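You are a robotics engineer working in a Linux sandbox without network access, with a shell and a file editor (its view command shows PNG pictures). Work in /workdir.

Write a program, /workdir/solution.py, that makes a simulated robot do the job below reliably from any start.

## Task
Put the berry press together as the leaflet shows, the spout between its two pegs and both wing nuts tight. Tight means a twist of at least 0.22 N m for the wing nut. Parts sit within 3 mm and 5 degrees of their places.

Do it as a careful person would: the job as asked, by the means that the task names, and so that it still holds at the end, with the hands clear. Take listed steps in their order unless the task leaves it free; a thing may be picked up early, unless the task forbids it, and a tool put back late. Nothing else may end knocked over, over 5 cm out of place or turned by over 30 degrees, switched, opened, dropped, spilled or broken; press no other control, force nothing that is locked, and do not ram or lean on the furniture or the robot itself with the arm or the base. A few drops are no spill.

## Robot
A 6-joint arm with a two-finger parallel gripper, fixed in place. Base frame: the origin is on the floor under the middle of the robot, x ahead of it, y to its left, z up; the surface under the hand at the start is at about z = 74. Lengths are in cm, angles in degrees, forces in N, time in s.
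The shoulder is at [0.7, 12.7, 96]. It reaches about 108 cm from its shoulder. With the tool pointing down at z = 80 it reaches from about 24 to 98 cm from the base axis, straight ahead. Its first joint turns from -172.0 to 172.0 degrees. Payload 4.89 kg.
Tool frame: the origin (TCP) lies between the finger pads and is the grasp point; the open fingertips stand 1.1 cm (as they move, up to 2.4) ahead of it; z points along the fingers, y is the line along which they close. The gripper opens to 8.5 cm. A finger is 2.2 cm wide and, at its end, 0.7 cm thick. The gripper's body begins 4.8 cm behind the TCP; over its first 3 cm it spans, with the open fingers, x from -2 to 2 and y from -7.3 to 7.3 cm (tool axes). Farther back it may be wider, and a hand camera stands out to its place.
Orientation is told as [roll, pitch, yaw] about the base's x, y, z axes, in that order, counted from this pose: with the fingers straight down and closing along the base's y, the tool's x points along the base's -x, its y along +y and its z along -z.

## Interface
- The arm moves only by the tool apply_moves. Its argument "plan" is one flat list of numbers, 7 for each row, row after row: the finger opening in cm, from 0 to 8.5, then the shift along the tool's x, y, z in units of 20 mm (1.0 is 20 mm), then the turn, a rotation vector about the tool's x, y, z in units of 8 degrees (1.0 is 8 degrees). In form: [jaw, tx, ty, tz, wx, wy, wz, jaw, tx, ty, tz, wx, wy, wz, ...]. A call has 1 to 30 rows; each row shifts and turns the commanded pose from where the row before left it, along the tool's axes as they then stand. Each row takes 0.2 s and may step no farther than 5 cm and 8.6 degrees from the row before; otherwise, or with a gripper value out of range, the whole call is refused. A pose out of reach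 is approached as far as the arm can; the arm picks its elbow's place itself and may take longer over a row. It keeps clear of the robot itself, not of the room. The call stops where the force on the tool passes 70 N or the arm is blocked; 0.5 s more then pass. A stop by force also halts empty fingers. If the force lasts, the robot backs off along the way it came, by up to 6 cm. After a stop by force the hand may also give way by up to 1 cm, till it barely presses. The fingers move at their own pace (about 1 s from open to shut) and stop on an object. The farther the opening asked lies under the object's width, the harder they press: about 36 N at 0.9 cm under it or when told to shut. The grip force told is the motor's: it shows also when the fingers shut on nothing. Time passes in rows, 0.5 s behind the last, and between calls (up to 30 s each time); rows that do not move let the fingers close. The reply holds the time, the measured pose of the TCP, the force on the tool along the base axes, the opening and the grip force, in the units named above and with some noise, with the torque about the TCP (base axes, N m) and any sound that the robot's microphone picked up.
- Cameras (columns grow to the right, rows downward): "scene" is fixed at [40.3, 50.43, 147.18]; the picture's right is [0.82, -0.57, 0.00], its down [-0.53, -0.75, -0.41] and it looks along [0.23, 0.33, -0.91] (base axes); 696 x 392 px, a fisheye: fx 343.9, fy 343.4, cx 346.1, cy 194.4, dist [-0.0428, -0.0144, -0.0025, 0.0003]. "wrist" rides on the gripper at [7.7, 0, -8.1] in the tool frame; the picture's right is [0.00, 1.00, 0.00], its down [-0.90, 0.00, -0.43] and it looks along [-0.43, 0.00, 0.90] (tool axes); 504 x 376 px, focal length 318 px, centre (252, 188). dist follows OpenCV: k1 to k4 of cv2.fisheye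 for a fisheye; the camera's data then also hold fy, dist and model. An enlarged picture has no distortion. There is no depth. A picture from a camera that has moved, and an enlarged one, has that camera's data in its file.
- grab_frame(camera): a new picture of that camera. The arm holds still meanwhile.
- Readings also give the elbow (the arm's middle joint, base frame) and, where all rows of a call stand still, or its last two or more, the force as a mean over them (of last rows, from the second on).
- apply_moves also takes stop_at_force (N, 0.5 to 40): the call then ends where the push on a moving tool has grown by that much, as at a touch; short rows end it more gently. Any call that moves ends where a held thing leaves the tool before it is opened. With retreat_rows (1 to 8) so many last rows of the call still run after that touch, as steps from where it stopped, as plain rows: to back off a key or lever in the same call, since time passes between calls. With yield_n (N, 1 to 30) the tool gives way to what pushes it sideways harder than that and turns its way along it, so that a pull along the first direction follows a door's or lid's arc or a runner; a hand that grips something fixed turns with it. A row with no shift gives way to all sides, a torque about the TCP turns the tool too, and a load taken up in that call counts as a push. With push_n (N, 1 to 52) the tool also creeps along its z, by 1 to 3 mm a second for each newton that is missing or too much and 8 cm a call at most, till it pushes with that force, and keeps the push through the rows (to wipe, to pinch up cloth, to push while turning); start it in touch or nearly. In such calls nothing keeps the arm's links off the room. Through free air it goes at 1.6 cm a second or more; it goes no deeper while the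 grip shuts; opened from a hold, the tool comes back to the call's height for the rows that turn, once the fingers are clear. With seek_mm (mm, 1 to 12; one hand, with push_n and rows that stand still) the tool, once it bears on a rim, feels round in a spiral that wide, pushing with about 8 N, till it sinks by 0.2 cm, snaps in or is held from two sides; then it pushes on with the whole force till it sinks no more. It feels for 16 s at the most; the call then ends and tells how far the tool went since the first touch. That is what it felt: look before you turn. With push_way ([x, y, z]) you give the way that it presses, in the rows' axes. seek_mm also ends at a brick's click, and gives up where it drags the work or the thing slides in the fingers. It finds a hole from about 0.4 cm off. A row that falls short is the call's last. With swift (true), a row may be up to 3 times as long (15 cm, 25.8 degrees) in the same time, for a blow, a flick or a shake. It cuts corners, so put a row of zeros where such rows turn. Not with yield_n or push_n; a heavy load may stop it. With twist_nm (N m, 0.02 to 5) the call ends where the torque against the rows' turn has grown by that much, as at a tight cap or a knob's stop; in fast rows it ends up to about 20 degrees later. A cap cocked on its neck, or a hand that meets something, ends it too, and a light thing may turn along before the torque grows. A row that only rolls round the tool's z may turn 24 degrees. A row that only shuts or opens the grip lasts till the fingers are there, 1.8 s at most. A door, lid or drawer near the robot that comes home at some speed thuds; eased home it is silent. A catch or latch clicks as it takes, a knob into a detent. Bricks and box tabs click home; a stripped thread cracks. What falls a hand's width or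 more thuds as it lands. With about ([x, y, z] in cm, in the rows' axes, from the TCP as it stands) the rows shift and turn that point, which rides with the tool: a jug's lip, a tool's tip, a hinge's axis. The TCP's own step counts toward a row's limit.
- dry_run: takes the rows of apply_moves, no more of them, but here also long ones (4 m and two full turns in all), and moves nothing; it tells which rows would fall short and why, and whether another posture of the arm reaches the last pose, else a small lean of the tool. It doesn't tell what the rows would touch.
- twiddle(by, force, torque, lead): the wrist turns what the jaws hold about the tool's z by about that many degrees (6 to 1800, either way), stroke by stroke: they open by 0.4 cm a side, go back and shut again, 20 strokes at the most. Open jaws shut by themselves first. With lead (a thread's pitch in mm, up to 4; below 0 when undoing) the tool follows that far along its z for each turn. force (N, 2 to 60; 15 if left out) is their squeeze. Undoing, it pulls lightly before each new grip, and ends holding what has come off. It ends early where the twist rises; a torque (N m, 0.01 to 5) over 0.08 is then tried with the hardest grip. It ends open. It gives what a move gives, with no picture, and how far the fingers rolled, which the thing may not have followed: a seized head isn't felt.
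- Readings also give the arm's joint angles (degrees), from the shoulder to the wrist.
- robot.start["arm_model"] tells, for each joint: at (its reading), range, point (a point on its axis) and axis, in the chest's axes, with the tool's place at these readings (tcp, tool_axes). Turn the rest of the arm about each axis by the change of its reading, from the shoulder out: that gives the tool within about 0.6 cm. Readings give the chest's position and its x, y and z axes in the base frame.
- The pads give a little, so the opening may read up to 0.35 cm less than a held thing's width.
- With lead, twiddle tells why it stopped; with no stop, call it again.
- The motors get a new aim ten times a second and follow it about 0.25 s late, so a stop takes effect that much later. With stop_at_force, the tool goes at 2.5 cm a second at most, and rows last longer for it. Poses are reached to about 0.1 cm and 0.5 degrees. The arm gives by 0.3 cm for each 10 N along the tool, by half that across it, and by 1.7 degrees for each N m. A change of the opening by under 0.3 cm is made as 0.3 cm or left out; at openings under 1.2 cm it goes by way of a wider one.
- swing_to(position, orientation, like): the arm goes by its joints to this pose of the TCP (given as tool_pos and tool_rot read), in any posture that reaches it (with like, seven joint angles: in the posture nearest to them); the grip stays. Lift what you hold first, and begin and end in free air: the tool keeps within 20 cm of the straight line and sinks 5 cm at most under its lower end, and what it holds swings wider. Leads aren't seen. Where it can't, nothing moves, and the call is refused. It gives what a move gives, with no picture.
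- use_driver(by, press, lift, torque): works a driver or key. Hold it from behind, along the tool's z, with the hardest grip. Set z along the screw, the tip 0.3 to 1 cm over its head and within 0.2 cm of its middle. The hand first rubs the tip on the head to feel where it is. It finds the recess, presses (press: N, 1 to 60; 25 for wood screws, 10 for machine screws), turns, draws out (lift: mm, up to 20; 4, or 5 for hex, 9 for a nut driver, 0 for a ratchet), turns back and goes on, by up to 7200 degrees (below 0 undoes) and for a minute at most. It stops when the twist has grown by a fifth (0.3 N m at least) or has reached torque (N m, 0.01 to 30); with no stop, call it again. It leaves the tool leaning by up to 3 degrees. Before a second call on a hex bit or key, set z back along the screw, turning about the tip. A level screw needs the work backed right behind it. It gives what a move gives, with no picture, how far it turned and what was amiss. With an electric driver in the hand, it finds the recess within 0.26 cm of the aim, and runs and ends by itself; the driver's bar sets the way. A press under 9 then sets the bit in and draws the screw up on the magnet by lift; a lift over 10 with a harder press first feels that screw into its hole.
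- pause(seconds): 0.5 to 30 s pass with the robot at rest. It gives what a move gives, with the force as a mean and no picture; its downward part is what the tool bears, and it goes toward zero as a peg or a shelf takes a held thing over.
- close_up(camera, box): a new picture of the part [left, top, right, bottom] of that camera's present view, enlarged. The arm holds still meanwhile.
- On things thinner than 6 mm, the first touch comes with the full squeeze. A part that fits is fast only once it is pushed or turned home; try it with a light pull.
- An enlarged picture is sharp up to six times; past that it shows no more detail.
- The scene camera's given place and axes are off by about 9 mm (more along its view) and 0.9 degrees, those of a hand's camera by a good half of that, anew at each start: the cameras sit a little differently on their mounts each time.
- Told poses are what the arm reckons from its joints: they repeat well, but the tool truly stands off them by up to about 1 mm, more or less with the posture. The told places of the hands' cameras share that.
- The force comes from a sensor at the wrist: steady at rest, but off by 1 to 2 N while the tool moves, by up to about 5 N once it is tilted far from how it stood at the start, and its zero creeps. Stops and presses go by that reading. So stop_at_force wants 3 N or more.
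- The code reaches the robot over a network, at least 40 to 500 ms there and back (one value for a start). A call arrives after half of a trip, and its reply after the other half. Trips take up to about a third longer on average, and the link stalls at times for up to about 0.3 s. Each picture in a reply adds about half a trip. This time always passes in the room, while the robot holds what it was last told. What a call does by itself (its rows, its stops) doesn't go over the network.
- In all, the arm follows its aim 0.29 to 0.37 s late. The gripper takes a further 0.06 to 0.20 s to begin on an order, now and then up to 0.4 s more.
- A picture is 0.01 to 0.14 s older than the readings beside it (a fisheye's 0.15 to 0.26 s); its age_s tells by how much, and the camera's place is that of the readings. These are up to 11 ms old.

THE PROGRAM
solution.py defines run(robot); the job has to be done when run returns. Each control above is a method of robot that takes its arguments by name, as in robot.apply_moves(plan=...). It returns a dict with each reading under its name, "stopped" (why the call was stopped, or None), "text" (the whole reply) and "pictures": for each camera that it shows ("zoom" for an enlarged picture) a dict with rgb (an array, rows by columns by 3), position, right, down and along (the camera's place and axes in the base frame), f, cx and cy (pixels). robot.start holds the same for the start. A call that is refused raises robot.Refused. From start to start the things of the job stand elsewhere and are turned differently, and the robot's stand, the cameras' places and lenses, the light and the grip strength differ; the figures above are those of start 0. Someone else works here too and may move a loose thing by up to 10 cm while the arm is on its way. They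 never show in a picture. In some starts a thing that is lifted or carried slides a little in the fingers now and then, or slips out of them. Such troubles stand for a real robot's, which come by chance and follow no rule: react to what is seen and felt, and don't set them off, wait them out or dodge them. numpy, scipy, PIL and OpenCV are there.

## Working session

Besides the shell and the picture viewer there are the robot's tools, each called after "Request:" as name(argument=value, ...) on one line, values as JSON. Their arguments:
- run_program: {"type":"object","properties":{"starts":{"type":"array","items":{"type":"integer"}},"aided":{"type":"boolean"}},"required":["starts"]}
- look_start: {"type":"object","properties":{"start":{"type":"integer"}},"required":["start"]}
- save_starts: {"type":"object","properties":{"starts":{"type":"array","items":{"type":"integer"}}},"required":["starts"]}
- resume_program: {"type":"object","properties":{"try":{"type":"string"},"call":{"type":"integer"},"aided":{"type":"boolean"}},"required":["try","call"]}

Start 0 reads:
time_s: 0.0
tool_pos: [42.3, 29.62, 109.45]
tool_rot: [0.0, 0.0, 0.0]
ft_force: [0.0, 0.0, 0.0]
ft_torque: [0.0, 0.0, 0.0]
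finger_gap: 8.53
grasp_force: 0.0
joint angles: [22.6, -5.5, 0.0, 102.3, 96.9, 90.0, 22.6]
elbow: [2.0, -0.9, 138.29]
chest position: [0.0, 0.02, 96.02]
chest axes: [[1.0, 0.0, 0.0], [0.0, 1.0, 0.0], [0.0, 0.0, 1.0]]
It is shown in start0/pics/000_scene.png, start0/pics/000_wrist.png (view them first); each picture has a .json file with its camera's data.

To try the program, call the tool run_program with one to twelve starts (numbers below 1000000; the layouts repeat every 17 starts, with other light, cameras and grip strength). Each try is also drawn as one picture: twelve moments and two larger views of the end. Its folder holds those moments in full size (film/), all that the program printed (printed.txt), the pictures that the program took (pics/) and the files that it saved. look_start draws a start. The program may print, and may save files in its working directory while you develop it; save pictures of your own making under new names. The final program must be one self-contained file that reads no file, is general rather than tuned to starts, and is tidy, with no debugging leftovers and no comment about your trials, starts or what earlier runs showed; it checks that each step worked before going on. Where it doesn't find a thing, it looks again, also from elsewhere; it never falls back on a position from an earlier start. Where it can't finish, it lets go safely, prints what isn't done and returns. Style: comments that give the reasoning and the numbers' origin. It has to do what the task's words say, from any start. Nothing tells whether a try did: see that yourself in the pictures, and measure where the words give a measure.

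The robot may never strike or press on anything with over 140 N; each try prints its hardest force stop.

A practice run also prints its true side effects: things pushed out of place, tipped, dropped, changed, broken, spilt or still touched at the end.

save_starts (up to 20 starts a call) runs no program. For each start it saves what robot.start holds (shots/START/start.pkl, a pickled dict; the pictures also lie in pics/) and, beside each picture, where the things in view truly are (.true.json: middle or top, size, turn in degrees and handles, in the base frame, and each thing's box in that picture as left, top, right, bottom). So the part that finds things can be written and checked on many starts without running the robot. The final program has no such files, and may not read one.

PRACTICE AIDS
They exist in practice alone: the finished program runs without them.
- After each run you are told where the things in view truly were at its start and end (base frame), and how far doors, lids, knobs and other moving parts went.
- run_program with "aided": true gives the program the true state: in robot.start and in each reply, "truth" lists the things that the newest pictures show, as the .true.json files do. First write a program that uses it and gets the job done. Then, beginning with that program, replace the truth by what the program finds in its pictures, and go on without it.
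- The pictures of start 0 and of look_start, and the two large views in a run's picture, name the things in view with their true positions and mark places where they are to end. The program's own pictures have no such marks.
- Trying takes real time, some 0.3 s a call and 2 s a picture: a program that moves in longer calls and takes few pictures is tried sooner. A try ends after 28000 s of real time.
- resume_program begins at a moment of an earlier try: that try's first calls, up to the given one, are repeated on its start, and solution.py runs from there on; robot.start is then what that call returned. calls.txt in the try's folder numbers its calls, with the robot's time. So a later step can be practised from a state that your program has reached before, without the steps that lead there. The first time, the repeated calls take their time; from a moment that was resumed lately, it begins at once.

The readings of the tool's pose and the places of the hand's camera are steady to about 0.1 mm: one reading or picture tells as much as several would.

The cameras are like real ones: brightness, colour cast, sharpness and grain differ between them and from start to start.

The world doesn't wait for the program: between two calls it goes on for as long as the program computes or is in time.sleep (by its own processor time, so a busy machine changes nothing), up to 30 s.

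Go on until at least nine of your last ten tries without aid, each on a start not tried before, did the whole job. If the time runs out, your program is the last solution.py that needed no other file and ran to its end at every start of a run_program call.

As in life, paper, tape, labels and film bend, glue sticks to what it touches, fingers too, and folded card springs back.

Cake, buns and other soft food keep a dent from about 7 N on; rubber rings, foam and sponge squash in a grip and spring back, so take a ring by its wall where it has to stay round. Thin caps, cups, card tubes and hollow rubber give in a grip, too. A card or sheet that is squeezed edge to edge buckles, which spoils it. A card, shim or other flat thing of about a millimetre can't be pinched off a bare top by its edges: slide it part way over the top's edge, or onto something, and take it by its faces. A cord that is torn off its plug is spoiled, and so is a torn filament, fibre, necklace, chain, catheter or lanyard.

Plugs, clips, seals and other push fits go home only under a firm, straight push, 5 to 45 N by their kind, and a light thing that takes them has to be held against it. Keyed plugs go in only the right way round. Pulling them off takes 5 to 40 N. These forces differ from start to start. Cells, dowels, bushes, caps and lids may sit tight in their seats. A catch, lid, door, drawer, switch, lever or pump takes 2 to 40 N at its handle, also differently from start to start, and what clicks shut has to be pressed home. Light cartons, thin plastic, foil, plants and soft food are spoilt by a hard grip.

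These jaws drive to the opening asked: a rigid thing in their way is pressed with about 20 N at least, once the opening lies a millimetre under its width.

```bash
cd /workdir; ls -laR . | head -50; cat start0/pics/*.json; nproc; free -g; python3 -c "import cv2, scipy, numpy; print(cv2.__version__, scipy.__version__, numpy.__version__)"
```

```text
.:
total 16
drwxr-xr-x  4 agent agent 4096 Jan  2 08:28 .
drwxr-xr-x 22 root  root  4096 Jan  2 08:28 ..
drwxr-xr-x  2 agent agent 4096 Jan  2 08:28 pics
drwxr-xr-x  3 agent agent 4096 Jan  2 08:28 start0

./pics:
total 8
drwxr-xr-x 2 agent agent 4096 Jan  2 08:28 .
drwxr-xr-x 4 agent agent 4096 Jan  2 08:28 ..

./start0:
total 12
drwxr-xr-x 3 agent agent 4096 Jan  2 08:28 .
drwxr-xr-x 4 agent agent 4096 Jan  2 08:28 ..
drwxr-xr-x 2 agent agent 4096 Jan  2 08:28 pics

./start0/pics:
total 664
drwxr-xr-x 2 agent agent   4096 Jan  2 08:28 .
drwxr-xr-x 3 agent agent   4096 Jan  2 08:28 ..
-rw-r--r-- 1 agent agent    273 Jan  1  1970 000_scene.json
-rw-r--r-- 1 agent agent 370989 Jan  1  1970 000_scene.png
-rw-r--r-- 1 agent agent    193 Jan  1  1970 000_wrist.json
-rw-r--r-- 1 agent agent 290184 Jan  1  1970 000_wrist.png
{"position": [40.3, 50.43, 147.18], "right": [0.8186, -0.5744, 0.0], "down": [-0.5251, -0.7483, -0.4054], "along": [0.2328, 0.3318, -0.9142], "f": 343.9, "cx": 346.1, "cy": 194.4, "fy": 343.4, "dist": [-0.0428, -0.0144, -0.0025, 0.0003], "model": "fisheye", "age_s": 0.223}{"position": [34.53, 29.71, 117.54], "right": [0.0005, 1.0, 0.0005], "down": [0.9026, -0.0007, 0.4306], "along": [0.4306, 0.0003, -0.9026], "f": 317.6, "cx": 252.0, "cy": 188.0, "age_s": 0.045}2
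               total        used        free      shared  buff/cache   available
Mem:               3           0           3           0           0           3
Swap:              0           0           0
4.12.0 1.16.1 2.3.5
```

View /workdir/start0/pics/000_scene.png

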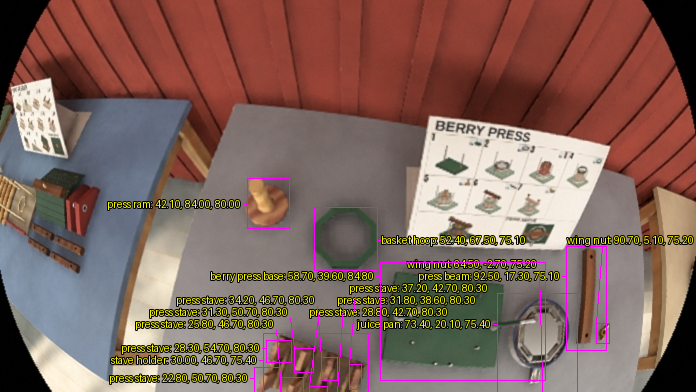

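View /workdir/start0/pics/000_wrist.png

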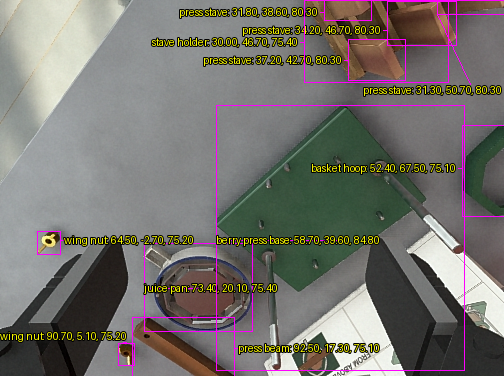

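Request:
save_starts(starts=[0,1,2,3,4,5,6,7,8,9,10,11,12,13,14,15,16])

```text
shots/0: start.pkl, pics/000_scene.true.json, pics/000_wrist.true.json
shots/1: start.pkl, pics/000_scene.true.json, pics/000_wrist.true.json
shots/2: start.pkl, pics/000_scene.true.json, pics/000_wrist.true.json
shots/3: start.pkl, pics/000_scene.true.json, pics/000_wrist.true.json
shots/4: start.pkl, pics/000_scene.true.json, pics/000_wrist.true.json
shots/5: start.pkl, pics/000_scene.true.json, pics/000_wrist.true.json
shots/6: start.pkl, pics/000_scene.true.json, pics/000_wrist.true.json
shots/7: start.pkl, pics/000_scene.true.json, pics/000_wrist.true.json
shots/8: start.pkl, pics/000_scene.true.json, pics/000_wrist.true.json
shots/9: start.pkl, pics/000_scene.true.json, pics/000_wrist.true.json
shots/10: start.pkl, pics/000_scene.true.json, pics/000_wrist.true.json
shots/11: start.pkl, pics/000_scene.true.json, pics/000_wrist.true.json
shots/12: start.pkl, pics/000_scene.true.json, pics/000_wrist.true.json
shots/13: start.pkl, pics/000_scene.true.json, pics/000_wrist.true.json
shots/14: start.pkl, pics/000_scene.true.json, pics/000_wrist.true.json
shots/15: start.pkl, pics/000_scene.true.json, pics/000_wrist.true.json
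shots/16: start.pkl, pics/000_scene.true.json, pics/000_wrist.true.json
```

```bash
cd /workdir; ls shots shots/0 shots/0/pics; cat shots/0/pics/*scene*.true.json; echo; cat shots/0/pics/*wrist*.true.json; python3 -c "
import pickle
d=pickle.load(open('shots/0/start.pkl','rb'))
for k,v in d.items():
    if k!='pictures': print(k,v)
print({k:{a:(b if a!='rgb' else b.shape) for a,b in v.items()} for k,v in d['pictures'].items()})
"
```

```text
shots:
0
1
10
11
12
13
14
15
16
2
3
4
5
6
7
8
9

shots/0:
pics
start.pkl

shots/0/pics:
000_scene.json
000_scene.png
000_scene.true.json
000_wrist.json
000_wrist.png
000_wrist.true.json
{"time_s": 0.0, "things": [{"name": "juice pan", "centre": [73.4, 20.1, 75.4], "size": [16.6, 20.2, 2.8], "yaw": -43.0, "tilt": 0, "foot_top_z": [74.0, 76.8], "box": [497, 293, 577, 392]}, {"name": "press stave", "centre": [22.8, 50.7, 80.3], "size": [3.8, 1.0, 11.0], "yaw": 36.0, "tilt": 0, "foot_top_z": [74.8, 85.8], "box": [254, 367, 281, 395]}, {"name": "press stave", "centre": [25.8, 46.7, 80.3], "size": [3.8, 1.0, 11.0], "yaw": 36.0, "tilt": 0, "foot_top_z": [74.8, 85.8], "box": [280, 377, 303, 405]}, {"name": "press stave", "centre": [28.8, 42.7, 80.3], "size": [3.8, 1.0, 11.0], "yaw": 36.0, "tilt": 0, "foot_top_z": [74.8, 85.8], "box": [309, 386, 327, 413]}, {"name": "press stave", "centre": [31.8, 38.6, 80.3], "size": [3.8, 1.0, 11.0], "yaw": 36.0, "tilt": 0, "foot_top_z": [74.8, 85.8], "box": [337, 393, 349, 422]}, {"name": "press stave", "centre": [28.3, 54.7, 80.3], "size": [3.8, 1.0, 11.0], "yaw": 36.0, "tilt": 0, "foot_top_z": [74.8, 85.8], "box": [266, 340, 291, 362]}, {"name": "press stave", "centre": [31.3, 50.7, 80.3], "size": [3.8, 1.0, 11.0], "yaw": 36.0, "tilt": 0, "foot_top_z": [74.8, 85.8], "box": [294, 348, 313, 372]}, {"name":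 "press stave", "centre": [34.2, 46.7, 80.3], "size": [3.8, 1.0, 11.0], "yaw": 36.0, "tilt": 0, "foot_top_z": [74.8, 85.8], "box": [321, 357, 337, 380]}, {"name": "press stave", "centre": [37.2, 42.7, 80.3], "size": [3.8, 1.0, 11.0], "yaw": 36.0, "tilt": 0, "foot_top_z": [74.8, 85.8], "box": [349, 364, 361, 389]}, {"name": "basket hoop", "centre": [52.4, 67.5, 75.1], "size": [13.3, 13.3, 2.3], "yaw": -126.0, "tilt": 0, "foot_top_z": [74.0, 76.3], "box": [314, 207, 377, 270]}, {"name": "press ram", "centre": [42.1, 84.0, 80.0], "size": [9.9, 9.9, 12.0], "yaw": 45.0, "tilt": 0, "foot_top_z": [74.0, 86.0], "box": [247, 178, 289, 228]}, {"name": "press beam", "centre": [92.5, 17.3, 75.1], "size": [24.8, 3.6, 2.2], "yaw": 43.0, "tilt": 0, "foot_top_z": [74.0, 76.2], "box": [566, 246, 606, 350]}, {"name": "wing nut", "centre": [64.5, -2.7, 75.2], "size": [5.0, 2.2, 2.4], "yaw": 135.0, "tilt": 0, "foot_top_z": [74.0, 76.4], "box": [543, 415, 566, 432]}, {"name": "wing nut", "centre": [90.7, 5.1, 75.2], "size": [5.0, 2.2, 2.4], "yaw": 18.0, "tilt": 0, "foot_top_z": [74.0, 76.4], "box": [596, 323, 609, 343]}, {"name": "berry press base", "centre": [58.7, 39.6, 84.8], "size": [25.0, 19.0, 21.6], "yaw": -45.0, "tilt": 0, "foot_top_z": [74.0, 95.6], "box": [380, 262, 545, 380]}, {"name": "stave holder", "centre": [30.0, 46.7, 75.4], "size": [19.0, 12.0, 2.8], "yaw": -54.0, "tilt": 0, "foot_top_z": [74.0, 76.8], "box": [263, 333, 368, 413]}]}
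{"time_s": 0.0, "things": [{"name": "juice pan", "centre": [73.4, 20.1, 75.4], "size": [16.6, 20.2, 2.8], "yaw": -43.0, "tilt": 0, "foot_top_z": [74.0, 76.8], "box": [144, 243, 252, 331]}, {"name": "press stave", "centre": [22.8, 50.7, 80.3], "size": [3.8, 1.0, 11.0], "yaw": 36.0, "tilt": 0, "foot_top_z": [74.8, 85.8]}, {"name": "press stave", "centre": [25.8, 46.7, 80.3], "size": [3.8, 1.0, 11.0], "yaw": 36.0, "tilt": 0, "foot_top_z": [74.8, 85.8]}, {"name": "press stave", "centre": [28.8, 42.7, 80.3], "size": [3.8, 1.0, 11.0], "yaw": 36.0, "tilt": 0, "foot_top_z": [74.8, 85.8]}, {"name": "press stave", "centre": [31.8, 38.6, 80.3], "size": [3.8, 1.0, 11.0], "yaw": 36.0, "tilt": 0, "foot_top_z": [74.8, 85.8], "box": [324, 0, 371, 20]}, {"name": "press stave", "centre": [28.3, 54.7, 80.3], "size": [3.8, 1.0, 11.0], "yaw": 36.0, "tilt": 0, "foot_top_z": [74.8, 85.8]}, {"name": "press stave", "centre": [31.3, 50.7, 80.3], "size": [3.8, 1.0, 11.0], "yaw": 36.0, "tilt": 0, "foot_top_z": [74.8, 85.8], "box": [437, 0, 504, 14]}, {"name": "press stave", "centre": [34.2, 46.7, 80.3], "size": [3.8, 1.0, 11.0], "yaw": 36.0, "tilt": 0, "foot_top_z": [74.8, 85.8], "box": [387, 1, 456, 45]}, {"name": "press stave", "centre": [37.2, 42.7, 80.3], "size": [3.8, 1.0, 11.0], "yaw": 36.0, "tilt": 0, "foot_top_z": [74.8, 85.8], "box": [348, 39, 405, 80]}, {"name": "basket hoop", "centre": [52.4, 67.5, 75.1], "size": [13.3, 13.3, 2.3], "yaw": -126.0, "tilt": 0, "foot_top_z": [74.0, 76.3], "box": [462, 125, 504, 216]}, {"name": "press ram", "centre": [42.1, 84.0, 80.0], "size": [9.9, 9.9, 12.0], "yaw": 45.0, "tilt": 0, "foot_top_z": [74.0, 86.0]}, {"name": "press beam", "centre": [92.5, 17.3, 75.1], "size": [24.8, 3.6, 2.2], "yaw": 43.0, "tilt": 0, "foot_top_z": [74.0, 76.2], "box": [132, 317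, 234, 376]}, {"name": "wing nut", "centre": [64.5, -2.7, 75.2], "size": [5.0, 2.2, 2.4], "yaw": 135.0, "tilt": 0, "foot_top_z": [74.0, 76.4], "box": [37, 231, 60, 254]}, {"name": "wing nut", "centre": [90.7, 5.1, 75.2], "size": [5.0, 2.2, 2.4], "yaw": 18.0, "tilt": 0, "foot_top_z": [74.0, 76.4], "box": [118, 343, 134, 365]}, {"name": "berry press base", "centre": [58.7, 39.6, 84.8], "size": [25.0, 19.0, 21.6], "yaw": -45.0, "tilt": 0, "foot_top_z": [74.0, 95.6], "box": [216, 105, 464, 370]}, {"name": "stave holder", "centre": [30.0, 46.7, 75.4], "size": [19.0, 12.0, 2.8], "yaw": -54.0, "tilt": 0, "foot_top_z": [74.0, 76.8], "box": [304, 0, 448, 82]}]}stopped None
text time_s: 0.0
tool_pos: [42.3, 29.62, 109.45]
tool_rot: [0.0, 0.0, 0.0]
ft_force: [0.0, 0.0, 0.0]
ft_torque: [0.0, 0.0, 0.0]
finger_gap: 8.53
grasp_force: 0.0
joint angles: [22.6, -5.5, 0.0, 102.3, 96.9, 90.0, 22.6]
elbow: [2.0, -0.9, 138.29]
chest position: [0.0, 0.02, 96.02]
chest axes: [[1.0, 0.0, 0.0], [0.0, 1.0, 0.0], [0.0, 0.0, 1.0]]
time_s 0.0
tool_pos [42.3, 29.62, 109.45]
tool_rot [0.0, 0.0, 0.0]
ft_force [0.0, 0.0, 0.0]
ft_torque [0.0, 0.0, 0.0]
finger_gap 8.53
grasp_force 0.0
joint angles [22.6, -5.5, 0.0, 102.3, 96.9, 90.0, 22.6]
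elbow [2.0, -0.9, 138.29]
chest position [0.0, 0.02, 96.02]
chest axes [[1.0, 0.0, 0.0], [0.0, 1.0, 0.0], [0.0, 0.0, 1.0]]
arm_model {'at': [22.59, -5.45, 0.0, 102.3, 96.88, 89.99, 22.58], 'range': [[-170.0, 170.0], [-95.0, 112.0], [0.0, 0.0], [2.0, 164.0], [-66.0, 273.0], [-170.0, 170.0], [-175.0, 175.0]], 'point': [[6.0, 0.0, 0.0], [0.7, 12.74, 0.0], [0.7, 12.74, 0.0], [2.0, -0.91, 42.31], [37.94, 14.04, 37.63], [33.06, 25.77, 37.63], [42.3, 29.61, 27.64]], 'axis': [[0.0, 0.0, 1.0], [-0.3841, 0.9233, 0.0], [0.0, 0.0, 0.0], [-0.3841, 0.9233, 0.0], [0.3841, -0.9233, 0.0], [-0.9233, -0.3841, -0.0006], [0.0005, 0.0004, -1.0]], 'slides': [False, False, False, False, False, False, False], 'tcp': [42.3, 29.62, 13.44], 'tool_axes': [[-1.0, -0.0002, -0.0005], [-0.0002, 1.0, 0.0004], [0.0005, 0.0004, -1.0]]}
{'scene': {'position': array([ 40.3 ,  50.43, 147.18]), 'right': array([ 0.8186, -0.5744,  0.    ]), 'down': array([-0.5251, -0.7483, -0.4054]), 'along': array([ 0.2328,  0.3318, -0.9142]), 'f': 343.9, 'cx': 346.1, 'cy': 194.4, 'fy': 343.4, 'dist': array([-0.0428, -0.0144, -0.0025,  0.0003]), 'model': 'fisheye', 'age_s': 0.223, 'rgb': (392, 696, 3)}, 'wrist': {'position': array([ 34.53,  29.71, 117.54]), 'right': array([5.e-04, 1.e+00, 5.e-04]), 'down': array([ 9.026e-01, -7.000e-04,  4.306e-01]), 'along': array([ 4.306e-01,  3.000e-04, -9.026e-01]), 'f': 317.6, 'cx': 252.0, 'cy': 188.0, 'age_s': 0.045, 'rgb': (376, 504, 3)}}
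```

```bash
cd /workdir; mkdir -p tmp; cat > tmp/ov.py <<'E'
import pickle, json, cv2, numpy as np
S=[];W=[]
for s in range(17):
    d=pickle.load(open(f'shots/{s}/start.pkl','rb'))
    t=json.load(open(f'shots/{s}/pics/000_scene.true.json'))['things']
    print('==',s,d['tool_pos'],d['tool_rot'],d['joint angles'],np.round(d['pictures']['scene']['position'],1),np.round(d['pictures']['scene']['along'],2), d['pictures']['scene']['rgb'].shape, d['pictures']['wrist']['f'])
    st=0
    for x in t:
        if x['name']=='press stave':
            st+=1
            if st>1: continue
        print('   ',x['name'],x['centre'],x['size'],x['yaw'],x['tilt'])
    print('   staves',st)
    a=d['pictures']['scene']['rgb'][:,:,::-1].copy(); cv2.putText(a,str(s),(10,30),0,1,(255,255,255),2); S.append(a)
    a=d['pictures']['wrist']['rgb'][:,:,::-1].copy(); cv2.putText(a,str(s),(10,30),0,1,(255,255,255),2); W.append(a)
S.append(S[0]*0);W.append(W[0]*0)
for k in range(3):
    cv2.imwrite(f'tmp/sc{k}.png',np.vstack([np.hstack(S[6*k+2*i:6*k+2*i+2]) for i in range(3)]))
for k in range(2):
    cv2.imwrite(f'tmp/wr{k}.png',np.vstack([np.hstack(W[9*k+3*i:9*k+3*i+3]) for i in range(3)]))
E
python3 tmp/ov.py
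```

```text
== 0 [42.3, 29.62, 109.45] [0.0, 0.0, 0.0] [22.6, -5.5, 0.0, 102.3, 96.9, 90.0, 22.6] [ 40.3  50.4 147.2] [ 0.23  0.33 -0.91] (392, 696, 3) 317.6
    juice pan [73.4, 20.1, 75.4] [16.6, 20.2, 2.8] -43.0 0
    press stave [22.8, 50.7, 80.3] [3.8, 1.0, 11.0] 36.0 0
    basket hoop [52.4, 67.5, 75.1] [13.3, 13.3, 2.3] -126.0 0
    press ram [42.1, 84.0, 80.0] [9.9, 9.9, 12.0] 45.0 0
    press beam [92.5, 17.3, 75.1] [24.8, 3.6, 2.2] 43.0 0
    wing nut [64.5, -2.7, 75.2] [5.0, 2.2, 2.4] 135.0 0
    wing nut [90.7, 5.1, 75.2] [5.0, 2.2, 2.4] 18.0 0
    berry press base [58.7, 39.6, 84.8] [25.0, 19.0, 21.6] -45.0 0
    stave holder [30.0, 46.7, 75.4] [19.0, 12.0, 2.8] -54.0 0
   staves 8
== 1 [54.81, 11.76, 108.35] [0.0, 0.0, 0.0] [-1.9, -0.5, 0.0, 99.2, 98.8, 90.0, -1.9] [ 40.9 -64.2 147.8] [ 0.67  0.61 -0.42] (392, 696, 3) 317.6
    juice pan [56.1, -51.0, 75.4] [16.6, 20.2, 2.8] -91.0 0
    press stave [54.8, 9.1, 80.3] [3.8, 1.0, 11.0] -31.0 0
    basket hoop [82.9, -2.0, 75.1] [13.3, 13.3, 2.3] -20.0 0
    press ram [83.8, 15.7, 80.0] [9.9, 9.9, 12.0] 17.0 0
    press beam [60.8, -63.8, 75.1] [24.8, 3.6, 2.2] 2.0 0
    wing nut [52.1, -75.9, 75.2] [5.0, 2.2, 2.4] 32.0 0
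    stave holder [53.9, 1.0, 75.4] [19.0, 12.0, 2.8] -121.0 0
   staves 8
== 2 [58.86, -6.64, 105.02] [0.0, 0.0, 0.0] [-21.7, 4.7, 0.0, 98.8, 103.5, 90.0, -21.8] [ 21.9  49.6 147.1] [-0.07 -0.3  -0.95] (392, 696, 3) 317.6
    juice pan [76.6, 16.8, 75.4] [16.6, 20.2, 2.8] -49.0 0
    press stave [24.9, 46.5, 80.3] [3.8, 1.0, 11.0] 15.0 0
    basket hoop [62.1, 60.0, 75.1] [13.3, 13.3, 2.3] -135.0 0
    press ram [43.5, 70.1, 80.0] [9.9, 9.9, 12.0] 171.0 0
    press beam [84.1, 3.6, 75.1] [24.8, 3.6, 2.2] 46.0 0
    wing nut [91.1, 0.0, 75.2] [5.0, 2.2, 2.4] 153.0 0
    wing nut [100.6, 6.0, 75.2] [5.0, 2.2, 2.4] -133.0 0
   staves 8
== 3 [37.68, 36.35, 100.58] [0.0, 0.0, 0.0] [32.8, -0.6, 0.0, 111.0, 110.4, 90.0, 32.8] [  5.6  65.3 131.2] [ 0.44  0.26 -0.86] (392, 696, 3) 317.6
    juice pan [89.5, 33.6, 75.4] [16.6, 20.2, 2.8] -20.0 0
    press stave [33.9, 63.0, 80.3] [3.8, 1.0, 11.0] 19.0 0
    basket hoop [52.4, 76.5, 75.1] [13.3, 13.3, 2.3] 159.0 0
    press ram [36.1, 88.3, 80.0] [9.9, 9.9, 12.0] 48.0 0
    press beam [73.1, 11.9, 75.1] [24.8, 3.6, 2.2] 84.0 0
    wing nut [95.9, 2.3, 75.2] [5.0, 2.2, 2.4] 45.0 0
    wing nut [102.1, 13.1, 75.2] [5.0, 2.2, 2.4] 167.0 0
    stave holder [39.5, 56.9, 75.4] [19.0, 12.0, 2.8] -71.0 0
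    berry press base [62.2, 43.1, 84.8] [25.0, 19.0, 21.6] -45.0 0
   staves 8
== 4 [18.99, -52.28, 108.7] [0.1, 0.0, -0.1] [-90.5, 4.5, 0.0, 93.4, 97.9, 90.0, -90.4] [ 39.9 -65.  147. ] [-0.09 -0.   -1.  ] (392, 696, 3) 317.6
    juice pan [52.6, -61.3, 75.4] [16.6, 20.2, 2.8] -92.0 0
    press stave [58.5, -6.5, 80.3] [3.8, 1.0, 11.0] -2.0 0
    basket hoop [88.5, -13.4, 75.1] [13.3, 13.3, 2.3] 96.0 0
    press ram [46.8, 7.0, 80.0] [9.9, 9.9, 12.0] -147.0 0
    press beam [50.5, -77.0, 75.1] [24.8, 3.6, 2.2] -7.0 0
    wing nut [33.1, -71.4, 75.2] [5.0, 2.2, 2.4] 19.0 0
    wing nut [49.0, -87.3, 75.2] [5.0, 2.2, 2.4] 154.0 0
   staves 8
== 5 [21.02, 48.62, 101.72] [0.0, 0.0, 0.0] [57.6, 2.6, 0.0, 106.0, 108.7, 90.0, 57.6] [  4.6 -64.2 147.4] [-0.33  0.62 -0.71] (392, 696, 3) 317.6
    juice pan [67.7, 19.8, 75.4] [16.6, 20.2, 2.8] -45.0 0
    press stave [22.0, 54.9, 80.3] [3.8, 1.0, 11.0] 48.0 0
    basket hoop [35.2, 75.6, 75.1] [13.3, 13.3, 2.3] 131.0 0
    press ram [15.6, 64.6, 80.0] [9.9, 9.9, 12.0] -15.0 0
    press beam [78.6, 14.0, 75.1] [24.8, 3.6, 2.2] 45.0 0
    wing nut [76.6, 1.6, 75.2] [5.0, 2.2, 2.4] -32.0 0
    wing nut [88.9, 30.6, 75.2] [5.0, 2.2, 2.4] 81.0 0
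    stave holder [29.9, 52.4, 75.4] [19.0, 12.0, 2.8] -42.0 0
    berry press base [51.6, 39.6, 84.8] [25.0, 19.0, 21.6] -45.0 0
   staves 8
== 6 [47.49, 40.35, 99.21] [0.0, 0.0, 0.0] [30.8, 13.2, 0.0, 97.7, 110.9, 90.0, 30.8] [ 22.9  50.1 131.4] [ 0.67  0.09 -0.73] (392, 696, 3) 317.6
    juice pan [75.9, 7.8, 75.4] [16.6, 20.2, 2.8] -45.0 0
    press stave [27.1, 43.7, 80.3] [3.8, 1.0, 11.0] 34.0 0
    basket hoop [63.8, 55.0, 75.1] [13.3, 13.3, 2.3] 134.0 0
    press ram [46.6, 66.6, 80.0] [9.9, 9.9, 12.0] -179.0 0
    press beam [90.8, 4.0, 75.1] [24.8, 3.6, 2.2] 46.0 0
    wing nut [78.9, -8.6, 75.2] [5.0, 2.2, 2.4] -122.0 0
    wing nut [99.8, -1.0, 75.2] [5.0, 2.2, 2.4] -133.0 0
    stave holder [34.1, 39.4, 75.4] [19.0, 12.0, 2.8] -56.0 0
    berry press base [62.2, 29.0, 84.8] [25.0, 19.0, 21.6] -45.0 0
   staves 8
== 7 [54.74, -0.81, 106.2] [0.0, 0.3, 0.4] [-16.9, -1.9, 0.0, 103.7, 101.6, 90.1, -17.3] [ 39.6  49.3 147.3] [-0.32 -0.54 -0.78] (392, 696, 3) 317.6
    juice pan [72.6, 18.5, 75.4] [16.6, 20.2, 2.8] -41.0 0
    press stave [20.6, 48.7, 80.3] [3.8, 1.0, 11.0] 47.0 0
    basket hoop [46.7, 61.0, 75.1] [13.3, 13.3, 2.3] 97.0 0
    press ram [36.8, 78.5, 80.0] [9.9, 9.9, 12.0] 151.0 0
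    press beam [82.3, 10.2, 75.1] [24.8, 3.6, 2.2] 46.0 0
    wing nut [73.5, -7.8, 75.2] [5.0, 2.2, 2.4] -164.0 0
    wing nut [98.9, 13.0, 75.2] [5.0, 2.2, 2.4] 37.0 0
   staves 8
== 8 [54.03, 14.93, 107.46] [0.1, 0.0, 0.1] [1.7, -0.2, 0.0, 100.2, 100.0, 89.9, 1.7] [ 22.8  65.4 147.4] [ 0.62  0.29 -0.73] (392, 696, 3) 317.6
    juice pan [82.7, 24.1, 75.4] [16.6, 20.2, 2.8] -46.0 0
    press stave [36.8, 57.0, 80.3] [3.8, 1.0, 11.0] 36.0 0
    basket hoop [58.0, 67.7, 75.1] [13.3, 13.3, 2.3] -101.0 0
    press ram [27.7, 69.9, 80.0] [9.9, 9.9, 12.0] -103.0 0
    press beam [94.6, 14.8, 75.1] [24.8, 3.6, 2.2] 42.0 0
    wing nut [75.8, -10.8, 75.2] [5.0, 2.2, 2.4] 96.0 0
    wing nut [103.0, 13.6, 75.2] [5.0, 2.2, 2.4] -78.0 0
    berry press base [65.8, 39.6, 84.8] [25.0, 19.0, 21.6] -45.0 0
   staves 8
== 9 [31.12, -44.01, 100.79] [0.1, 0.1, 0.0] [-75.6, 2.8, 0.0, 107.2, 110.0, 90.1, -75.6] [ 40.9 -64.6 131.5] [ 0.67  0.29 -0.68] (392, 696, 3) 317.6
    juice pan [83.8, -57.8, 75.4] [16.6, 20.2, 2.8] 176.0 0
    press stave [57.9, 6.4, 80.3] [3.8, 1.0, 11.0] 8.0 0
    basket hoop [95.7, -2.6, 75.1] [13.3, 13.3, 2.3] -160.0 0
    press ram [79.9, 18.1, 80.0] [9.9, 9.9, 12.0] -123.0 0
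    press beam [54.1, -63.9, 75.1] [24.8, 3.6, 2.2] -109.0 0
    wing nut [64.2, -64.8, 75.2] [5.0, 2.2, 2.4] -141.0 0
    wing nut [74.4, -76.3, 75.2] [5.0, 2.2, 2.4] 177.0 0
   staves 8
== 10 [49.33, 32.85, 101.09] [0.0, 0.1, 0.0] [22.9, 7.7, 0.0, 101.4, 109.0, 90.0, 22.8] [ 40.4  50.1 131.1] [ 0.31  0.06 -0.95] (392, 696, 3) 317.6
    juice pan [86.7, 6.7, 75.4] [16.6, 20.2, 2.8] -38.0 0
    press stave [31.9, 39.0, 80.3] [3.8, 1.0, 11.0] 40.0 0
    basket hoop [54.0, 49.6, 75.1] [13.3, 13.3, 2.3] 53.0 0
    press ram [26.7, 51.5, 80.0] [9.9, 9.9, 12.0] -100.0 0
    press beam [58.9, -1.0, 75.1] [24.8, 3.6, 2.2] -56.0 0
    wing nut [98.4, -11.2, 75.2] [5.0, 2.2, 2.4] 169.0 0
    stave holder [39.3, 35.4, 75.4] [19.0, 12.0, 2.8] -50.0 0
    berry press base [65.8, 25.5, 84.8] [25.0, 19.0, 21.6] -45.0 0
   staves 8
== 11 [47.92, -11.23, 104.02] [0.0, 0.0, 0.0] [-33.0, -9.1, 0.0, 113.5, 104.4, 90.0, -33.0] [  5.7  50.3 147.3] [ 0.54  0.22 -0.81] (392, 696, 3) 317.6
    juice pan [87.4, 19.4, 75.4] [16.6, 20.2, 2.8] 135.0 0
    press stave [37.6, 55.6, 80.3] [3.8, 1.0, 11.0] 29.0 0
    basket hoop [62.5, 63.2, 75.1] [13.3, 13.3, 2.3] 65.0 0
    press ram [48.0, 74.9, 80.0] [9.9, 9.9, 12.0] -149.0 0
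    press beam [93.2, 6.0, 75.1] [24.8, 3.6, 2.2] 47.0 0
    wing nut [83.8, -14.1, 75.2] [5.0, 2.2, 2.4] -61.0 0
    wing nut [94.8, -5.6, 75.2] [5.0, 2.2, 2.4] -44.0 0
   staves 8
== 12 [56.27, 12.43, 104.48] [0.0, 0.0, -0.1] [-1.1, 2.8, 0.0, 101.6, 104.4, 90.0, -1.0] [ 22.   48.9 131.7] [-0.04 -0.86 -0.5 ] (392, 696, 3) 317.6
    juice pan [78.9, -38.5, 75.4] [16.6, 20.2, 2.8] -93.0 0
    press stave [57.8, 23.0, 80.3] [3.8, 1.0, 11.0] -30.0 0
    basket hoop [81.4, 14.3, 75.1] [13.3, 13.3, 2.3] 21.0 0
    press ram [81.7, 33.2, 80.0] [9.9, 9.9, 12.0] -5.0 0
    press beam [67.7, -51.4, 75.1] [24.8, 3.6, 2.2] -2.0 0
    stave holder [57.0, 14.8, 75.4] [19.0, 12.0, 2.8] -120.0 0
    berry press base [64.5, -13.5, 84.8] [25.0, 19.0, 21.6] -90.0 0
   staves 8
== 13 [21.74, 46.25, 108.6] [0.0, 0.0, 0.0] [55.3, -2.4, 0.0, 100.7, 98.3, 90.0, 55.3] [ 39.8  49.8 147. ] [-0.16 -0.15 -0.97] (392, 696, 3) 317.6
    juice pan [85.3, 11.8, 75.4] [16.6, 20.2, 2.8] -49.0 0
    press stave [33.3, 36.1, 80.3] [3.8, 1.0, 11.0] 80.0 0
    basket hoop [65.6, 60.3, 75.1] [13.3, 13.3, 2.3] 116.0 0
    press ram [30.3, 62.3, 80.0] [9.9, 9.9, 12.0] -32.0 0
    press beam [99.9, 6.4, 75.1] [24.8, 3.6, 2.2] 39.0 0
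    wing nut [93.8, -16.3, 75.2] [5.0, 2.2, 2.4] 150.0 0
    wing nut [108.1, 3.9, 75.2] [5.0, 2.2, 2.4] -77.0 0
    stave holder [41.2, 38.2, 75.4] [19.0, 12.0, 2.8] -10.0 0
   staves 8
== 14 [54.16, 14.33, 109.26] [0.0, 0.0, 0.0] [1.1, -0.6, 0.0, 98.0, 97.4, 90.0, 1.1] [ 40.4  64.  147.6] [ 0.3  -0.76 -0.58] (392, 696, 3) 317.6
    juice pan [95.8, 27.5, 75.4] [16.6, 20.2, 2.8] -43.0 0
    press stave [36.8, 51.5, 80.3] [3.8, 1.0, 11.0] 60.0 0
    basket hoop [61.6, 62.8, 75.1] [13.3, 13.3, 2.3] 153.0 0
    press ram [45.7, 76.7, 80.0] [9.9, 9.9, 12.0] -116.0 0
    press beam [98.1, 11.2, 75.1] [24.8, 3.6, 2.2] 47.0 0
    wing nut [108.5, 5.1, 75.2] [5.0, 2.2, 2.4] -55.0 0
    berry press base [69.3, 36.1, 84.8] [25.0, 19.0, 21.6] -45.0 0
   staves 8
== 15 [52.41, 25.37, 104.38] [0.0, -0.1, 0.0] [14.0, 4.3, 0.0, 100.2, 104.6, 90.0, 14.0] [ 22.8 -64.2 131.7] [ 0.64  0.62 -0.45] (392, 696, 3) 317.6
    juice pan [70.5, 18.1, 75.4] [16.6, 20.2, 2.8] -45.0 0
    press stave [15.4, 41.3, 80.3] [3.8, 1.0, 11.0] 55.0 0
    basket hoop [48.7, 60.5, 75.1] [13.3, 13.3, 2.3] -45.0 0
    press ram [27.9, 69.4, 80.0] [9.9, 9.9, 12.0] -76.0 0
    press beam [75.8, 6.2, 75.1] [24.8, 3.6, 2.2] 45.0 0
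    wing nut [78.7, -0.9, 75.2] [5.0, 2.2, 2.4] 54.0 0
    berry press base [51.6, 32.5, 84.8] [25.0, 19.0, 21.6] -45.0 0
    leaflet [84.3, 44.6, 87.3] [42.0, 19.3, 26.5] -42.0 0
    stave holder [23.5, 39.8, 75.4] [19.0, 12.0, 2.8] -35.0 0
   staves 8
== 16 [54.37, -8.93, 102.38] [0.0, -0.1, 0.0] [-26.3, 0.0, 0.0, 107.8, 107.8, 90.0, -26.3] [ 39.6  49.5 131.2] [-0.35 -0.4  -0.85] (392, 696, 3) 317.6
    juice pan [74.5, 8.6, 75.4] [16.6, 20.2, 2.8] -47.0 0
    press stave [27.6, 39.7, 80.3] [3.8, 1.0, 11.0] 59.0 0
    basket hoop [51.0, 53.6, 75.1] [13.3, 13.3, 2.3] -61.0 0
    press ram [40.5, 68.8, 80.0] [9.9, 9.9, 12.0] -62.0 0
    press beam [90.9, 7.2, 75.1] [24.8, 3.6, 2.2] 44.0 0
    wing nut [80.1, -18.8, 75.2] [5.0, 2.2, 2.4] 108.0 0
    wing nut [95.9, -1.6, 75.2] [5.0, 2.2, 2.4] 102.0 0
   staves 8
```

View /workdir/tmp/sc0.png

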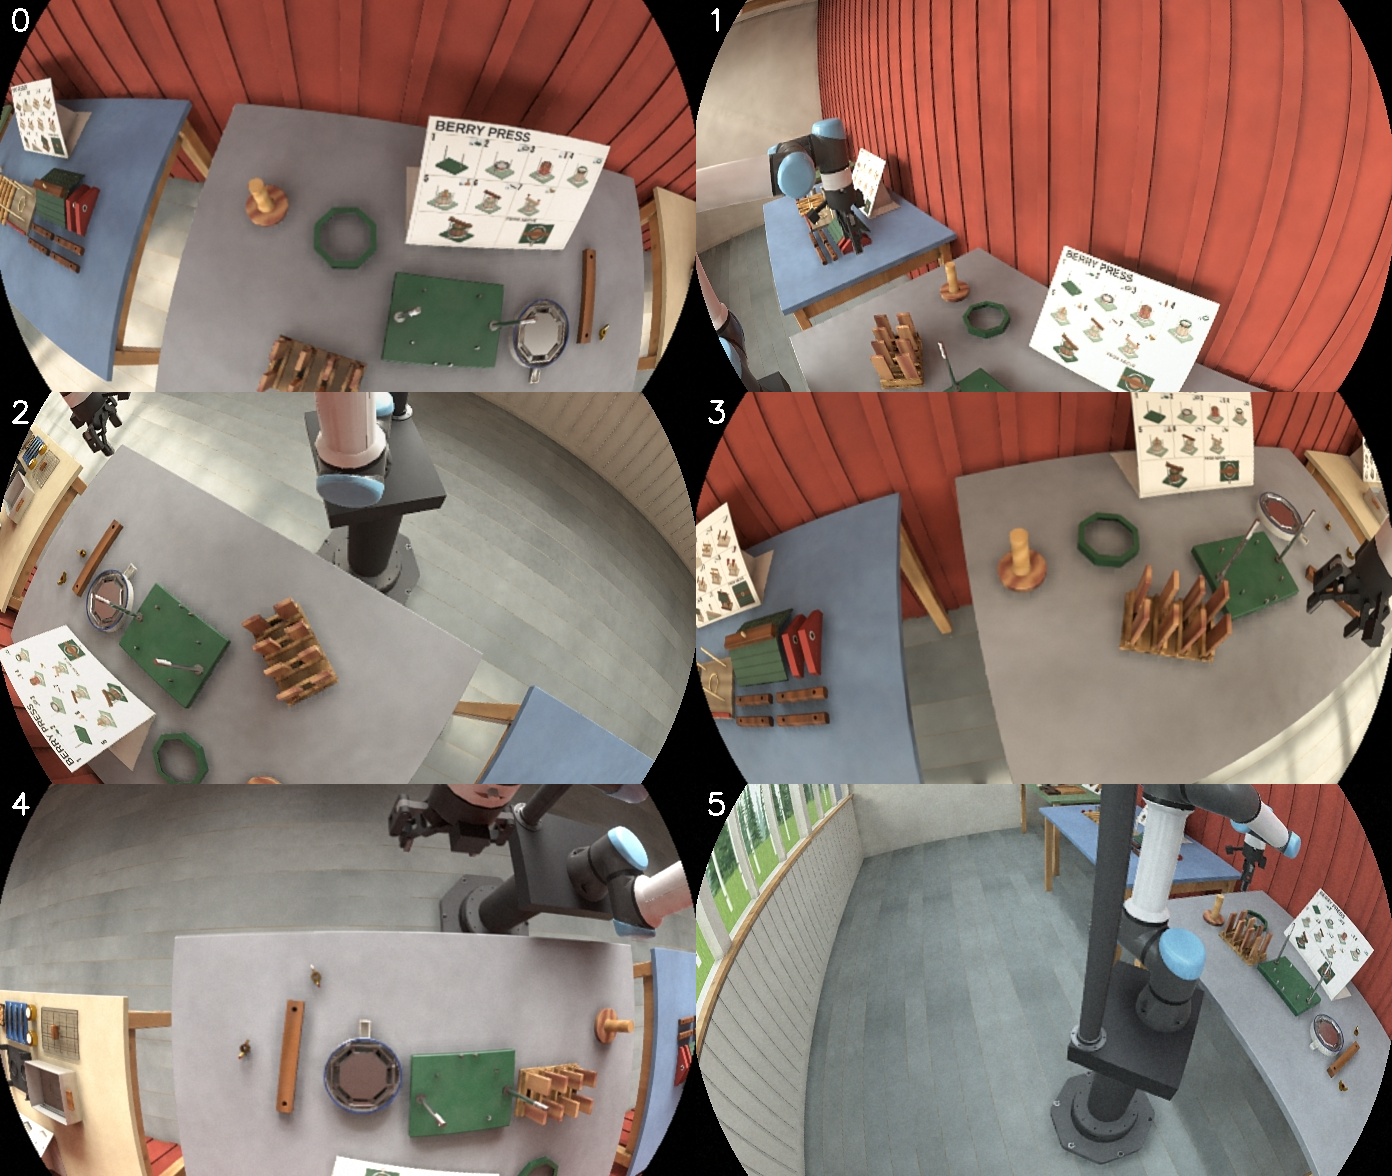

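View /workdir/tmp/wr0.png

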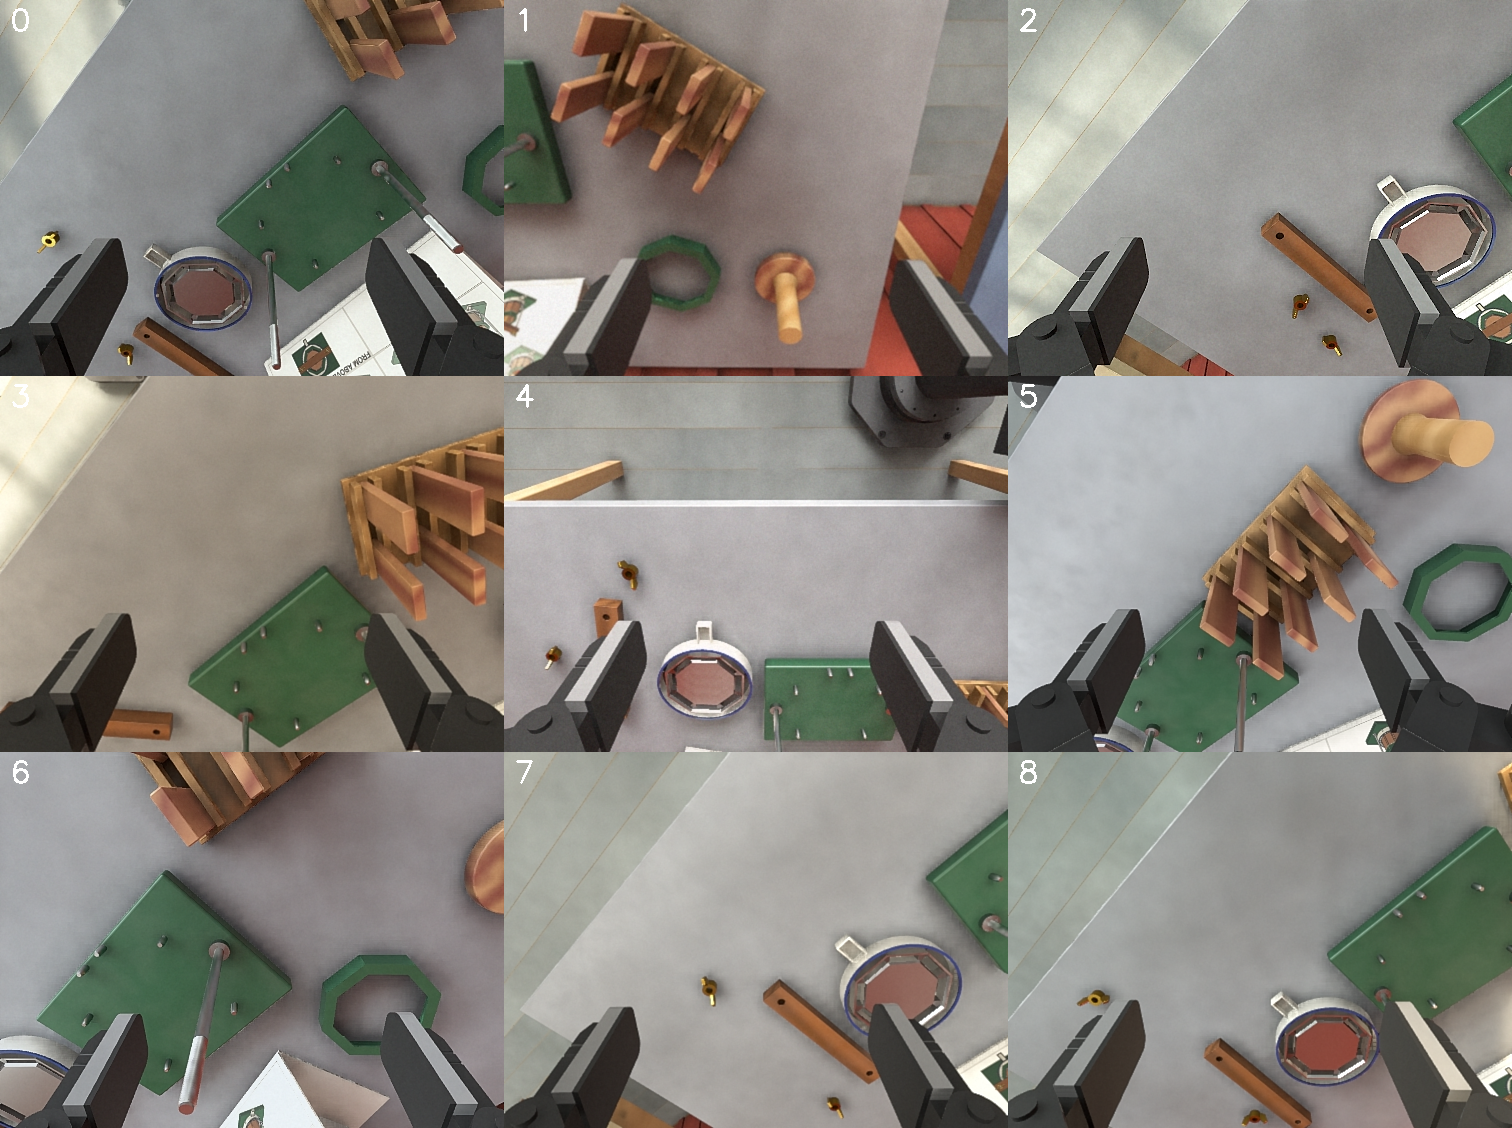

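```bash
cd /workdir; cat > lib0.py <<'E'
import numpy as np, cv2, pickle
from scipy.spatial.transform import Rotation as Rot
R0=np.diag([-1.,1.,-1.])
def rmat(rpy): return Rot.from_euler('xyz',rpy,degrees=True).as_matrix()@R0
def rpy(R): return Rot.from_matrix(R@R0).as_euler('xyz',degrees=True)
def down(yaw,pitch=0,roll=0): return rmat([roll,pitch,yaw])
class Arm:
    def __init__(s,robot):
        s.r=robot; s.last=robot.start; s.jaw=8.5; s.n=0
    @property
    def p(s): return np.array(s.last['tool_pos'],float)
    @property
    def R(s): return rmat(s.last['tool_rot'])
    def rows(s,p0,Ra,p1,Rb,jaw,step=4.5,ang=8.):
        rv=Rot.from_matrix(Ra.T@Rb).as_rotvec(degrees=True)
        n=int(max(1,np.ceil(np.linalg.norm(p1-p0)/step),np.ceil(np.linalg.norm(rv)/ang)))
        out=[];R=Ra
        for i in range(n):
            d=R.T@(p1-p0)/n
            out.append([jaw,*(d/2),*(rv/n/8)])
            R=R@Rot.from_rotvec(rv/n,degrees=True).as_matrix()
        return out
    def go(s,p,R=None,jaw=None,step=4.5,ang=8.,**kw):
        if jaw is not None: s.jaw=jaw
        R=s.R if R is None else R
        rows=s.rows(s.p,s.R,np.array(p,float),R,s.jaw,step,ang)
        for i in range(0,len(rows),30):
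            s.last=s.r.apply_moves(plan=[float(v) for r in rows[i:i+30] for v in r],**kw)
            if s.last['stopped']: print('stopped',s.last['stopped']); break
        return s.last
    def snap(s,name,box=None,cam='wrist'):
        r=s.r.grab_frame(camera=cam) if box is None else s.r.close_up(camera=cam,box=box)
        pic=r['pictures'][cam if box is None else 'zoom']
        cv2.imwrite(name+'.png',pic['rgb'][:,:,::-1])
        pickle.dump(r,open(name+'.pkl','wb'))
        return r
def campose(target,dist,yaw,pitch):
    R=down(yaw,pitch)
    along=R@np.array([-0.43,0,0.903])
    c=np.array(target)-along*dist
    return c-R@np.array([7.7,0,-8.1]),R
E
cat lib0.py > solution.py; cat >> solution.py <<'E'
def run(robot):
    a=Arm(robot)
    a.snap('leaf_scene',[400,105,620,260],'scene')
    T={}
    for t in robot.start['truth']: T.setdefault(t['name'],[]).append(t)
    print(robot.start['truth'])
    r=a.go([42,30,115]); print(r['text']); print(r.keys())
    p,R=campose([82,55,88],42,45,-20)
    print(p)
    r=a.go(p,R); print(r['text'])
    a.snap('leaf0')
    for i,b in enumerate([[60,0,260,150],[240,0,440,150],[60,110,260,260],[240,110,440,260],[60,220,260,370],[240,220,440,370]]):
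        a.snap(f'leafz{i}',b)
E
```

```text
(no output)
```

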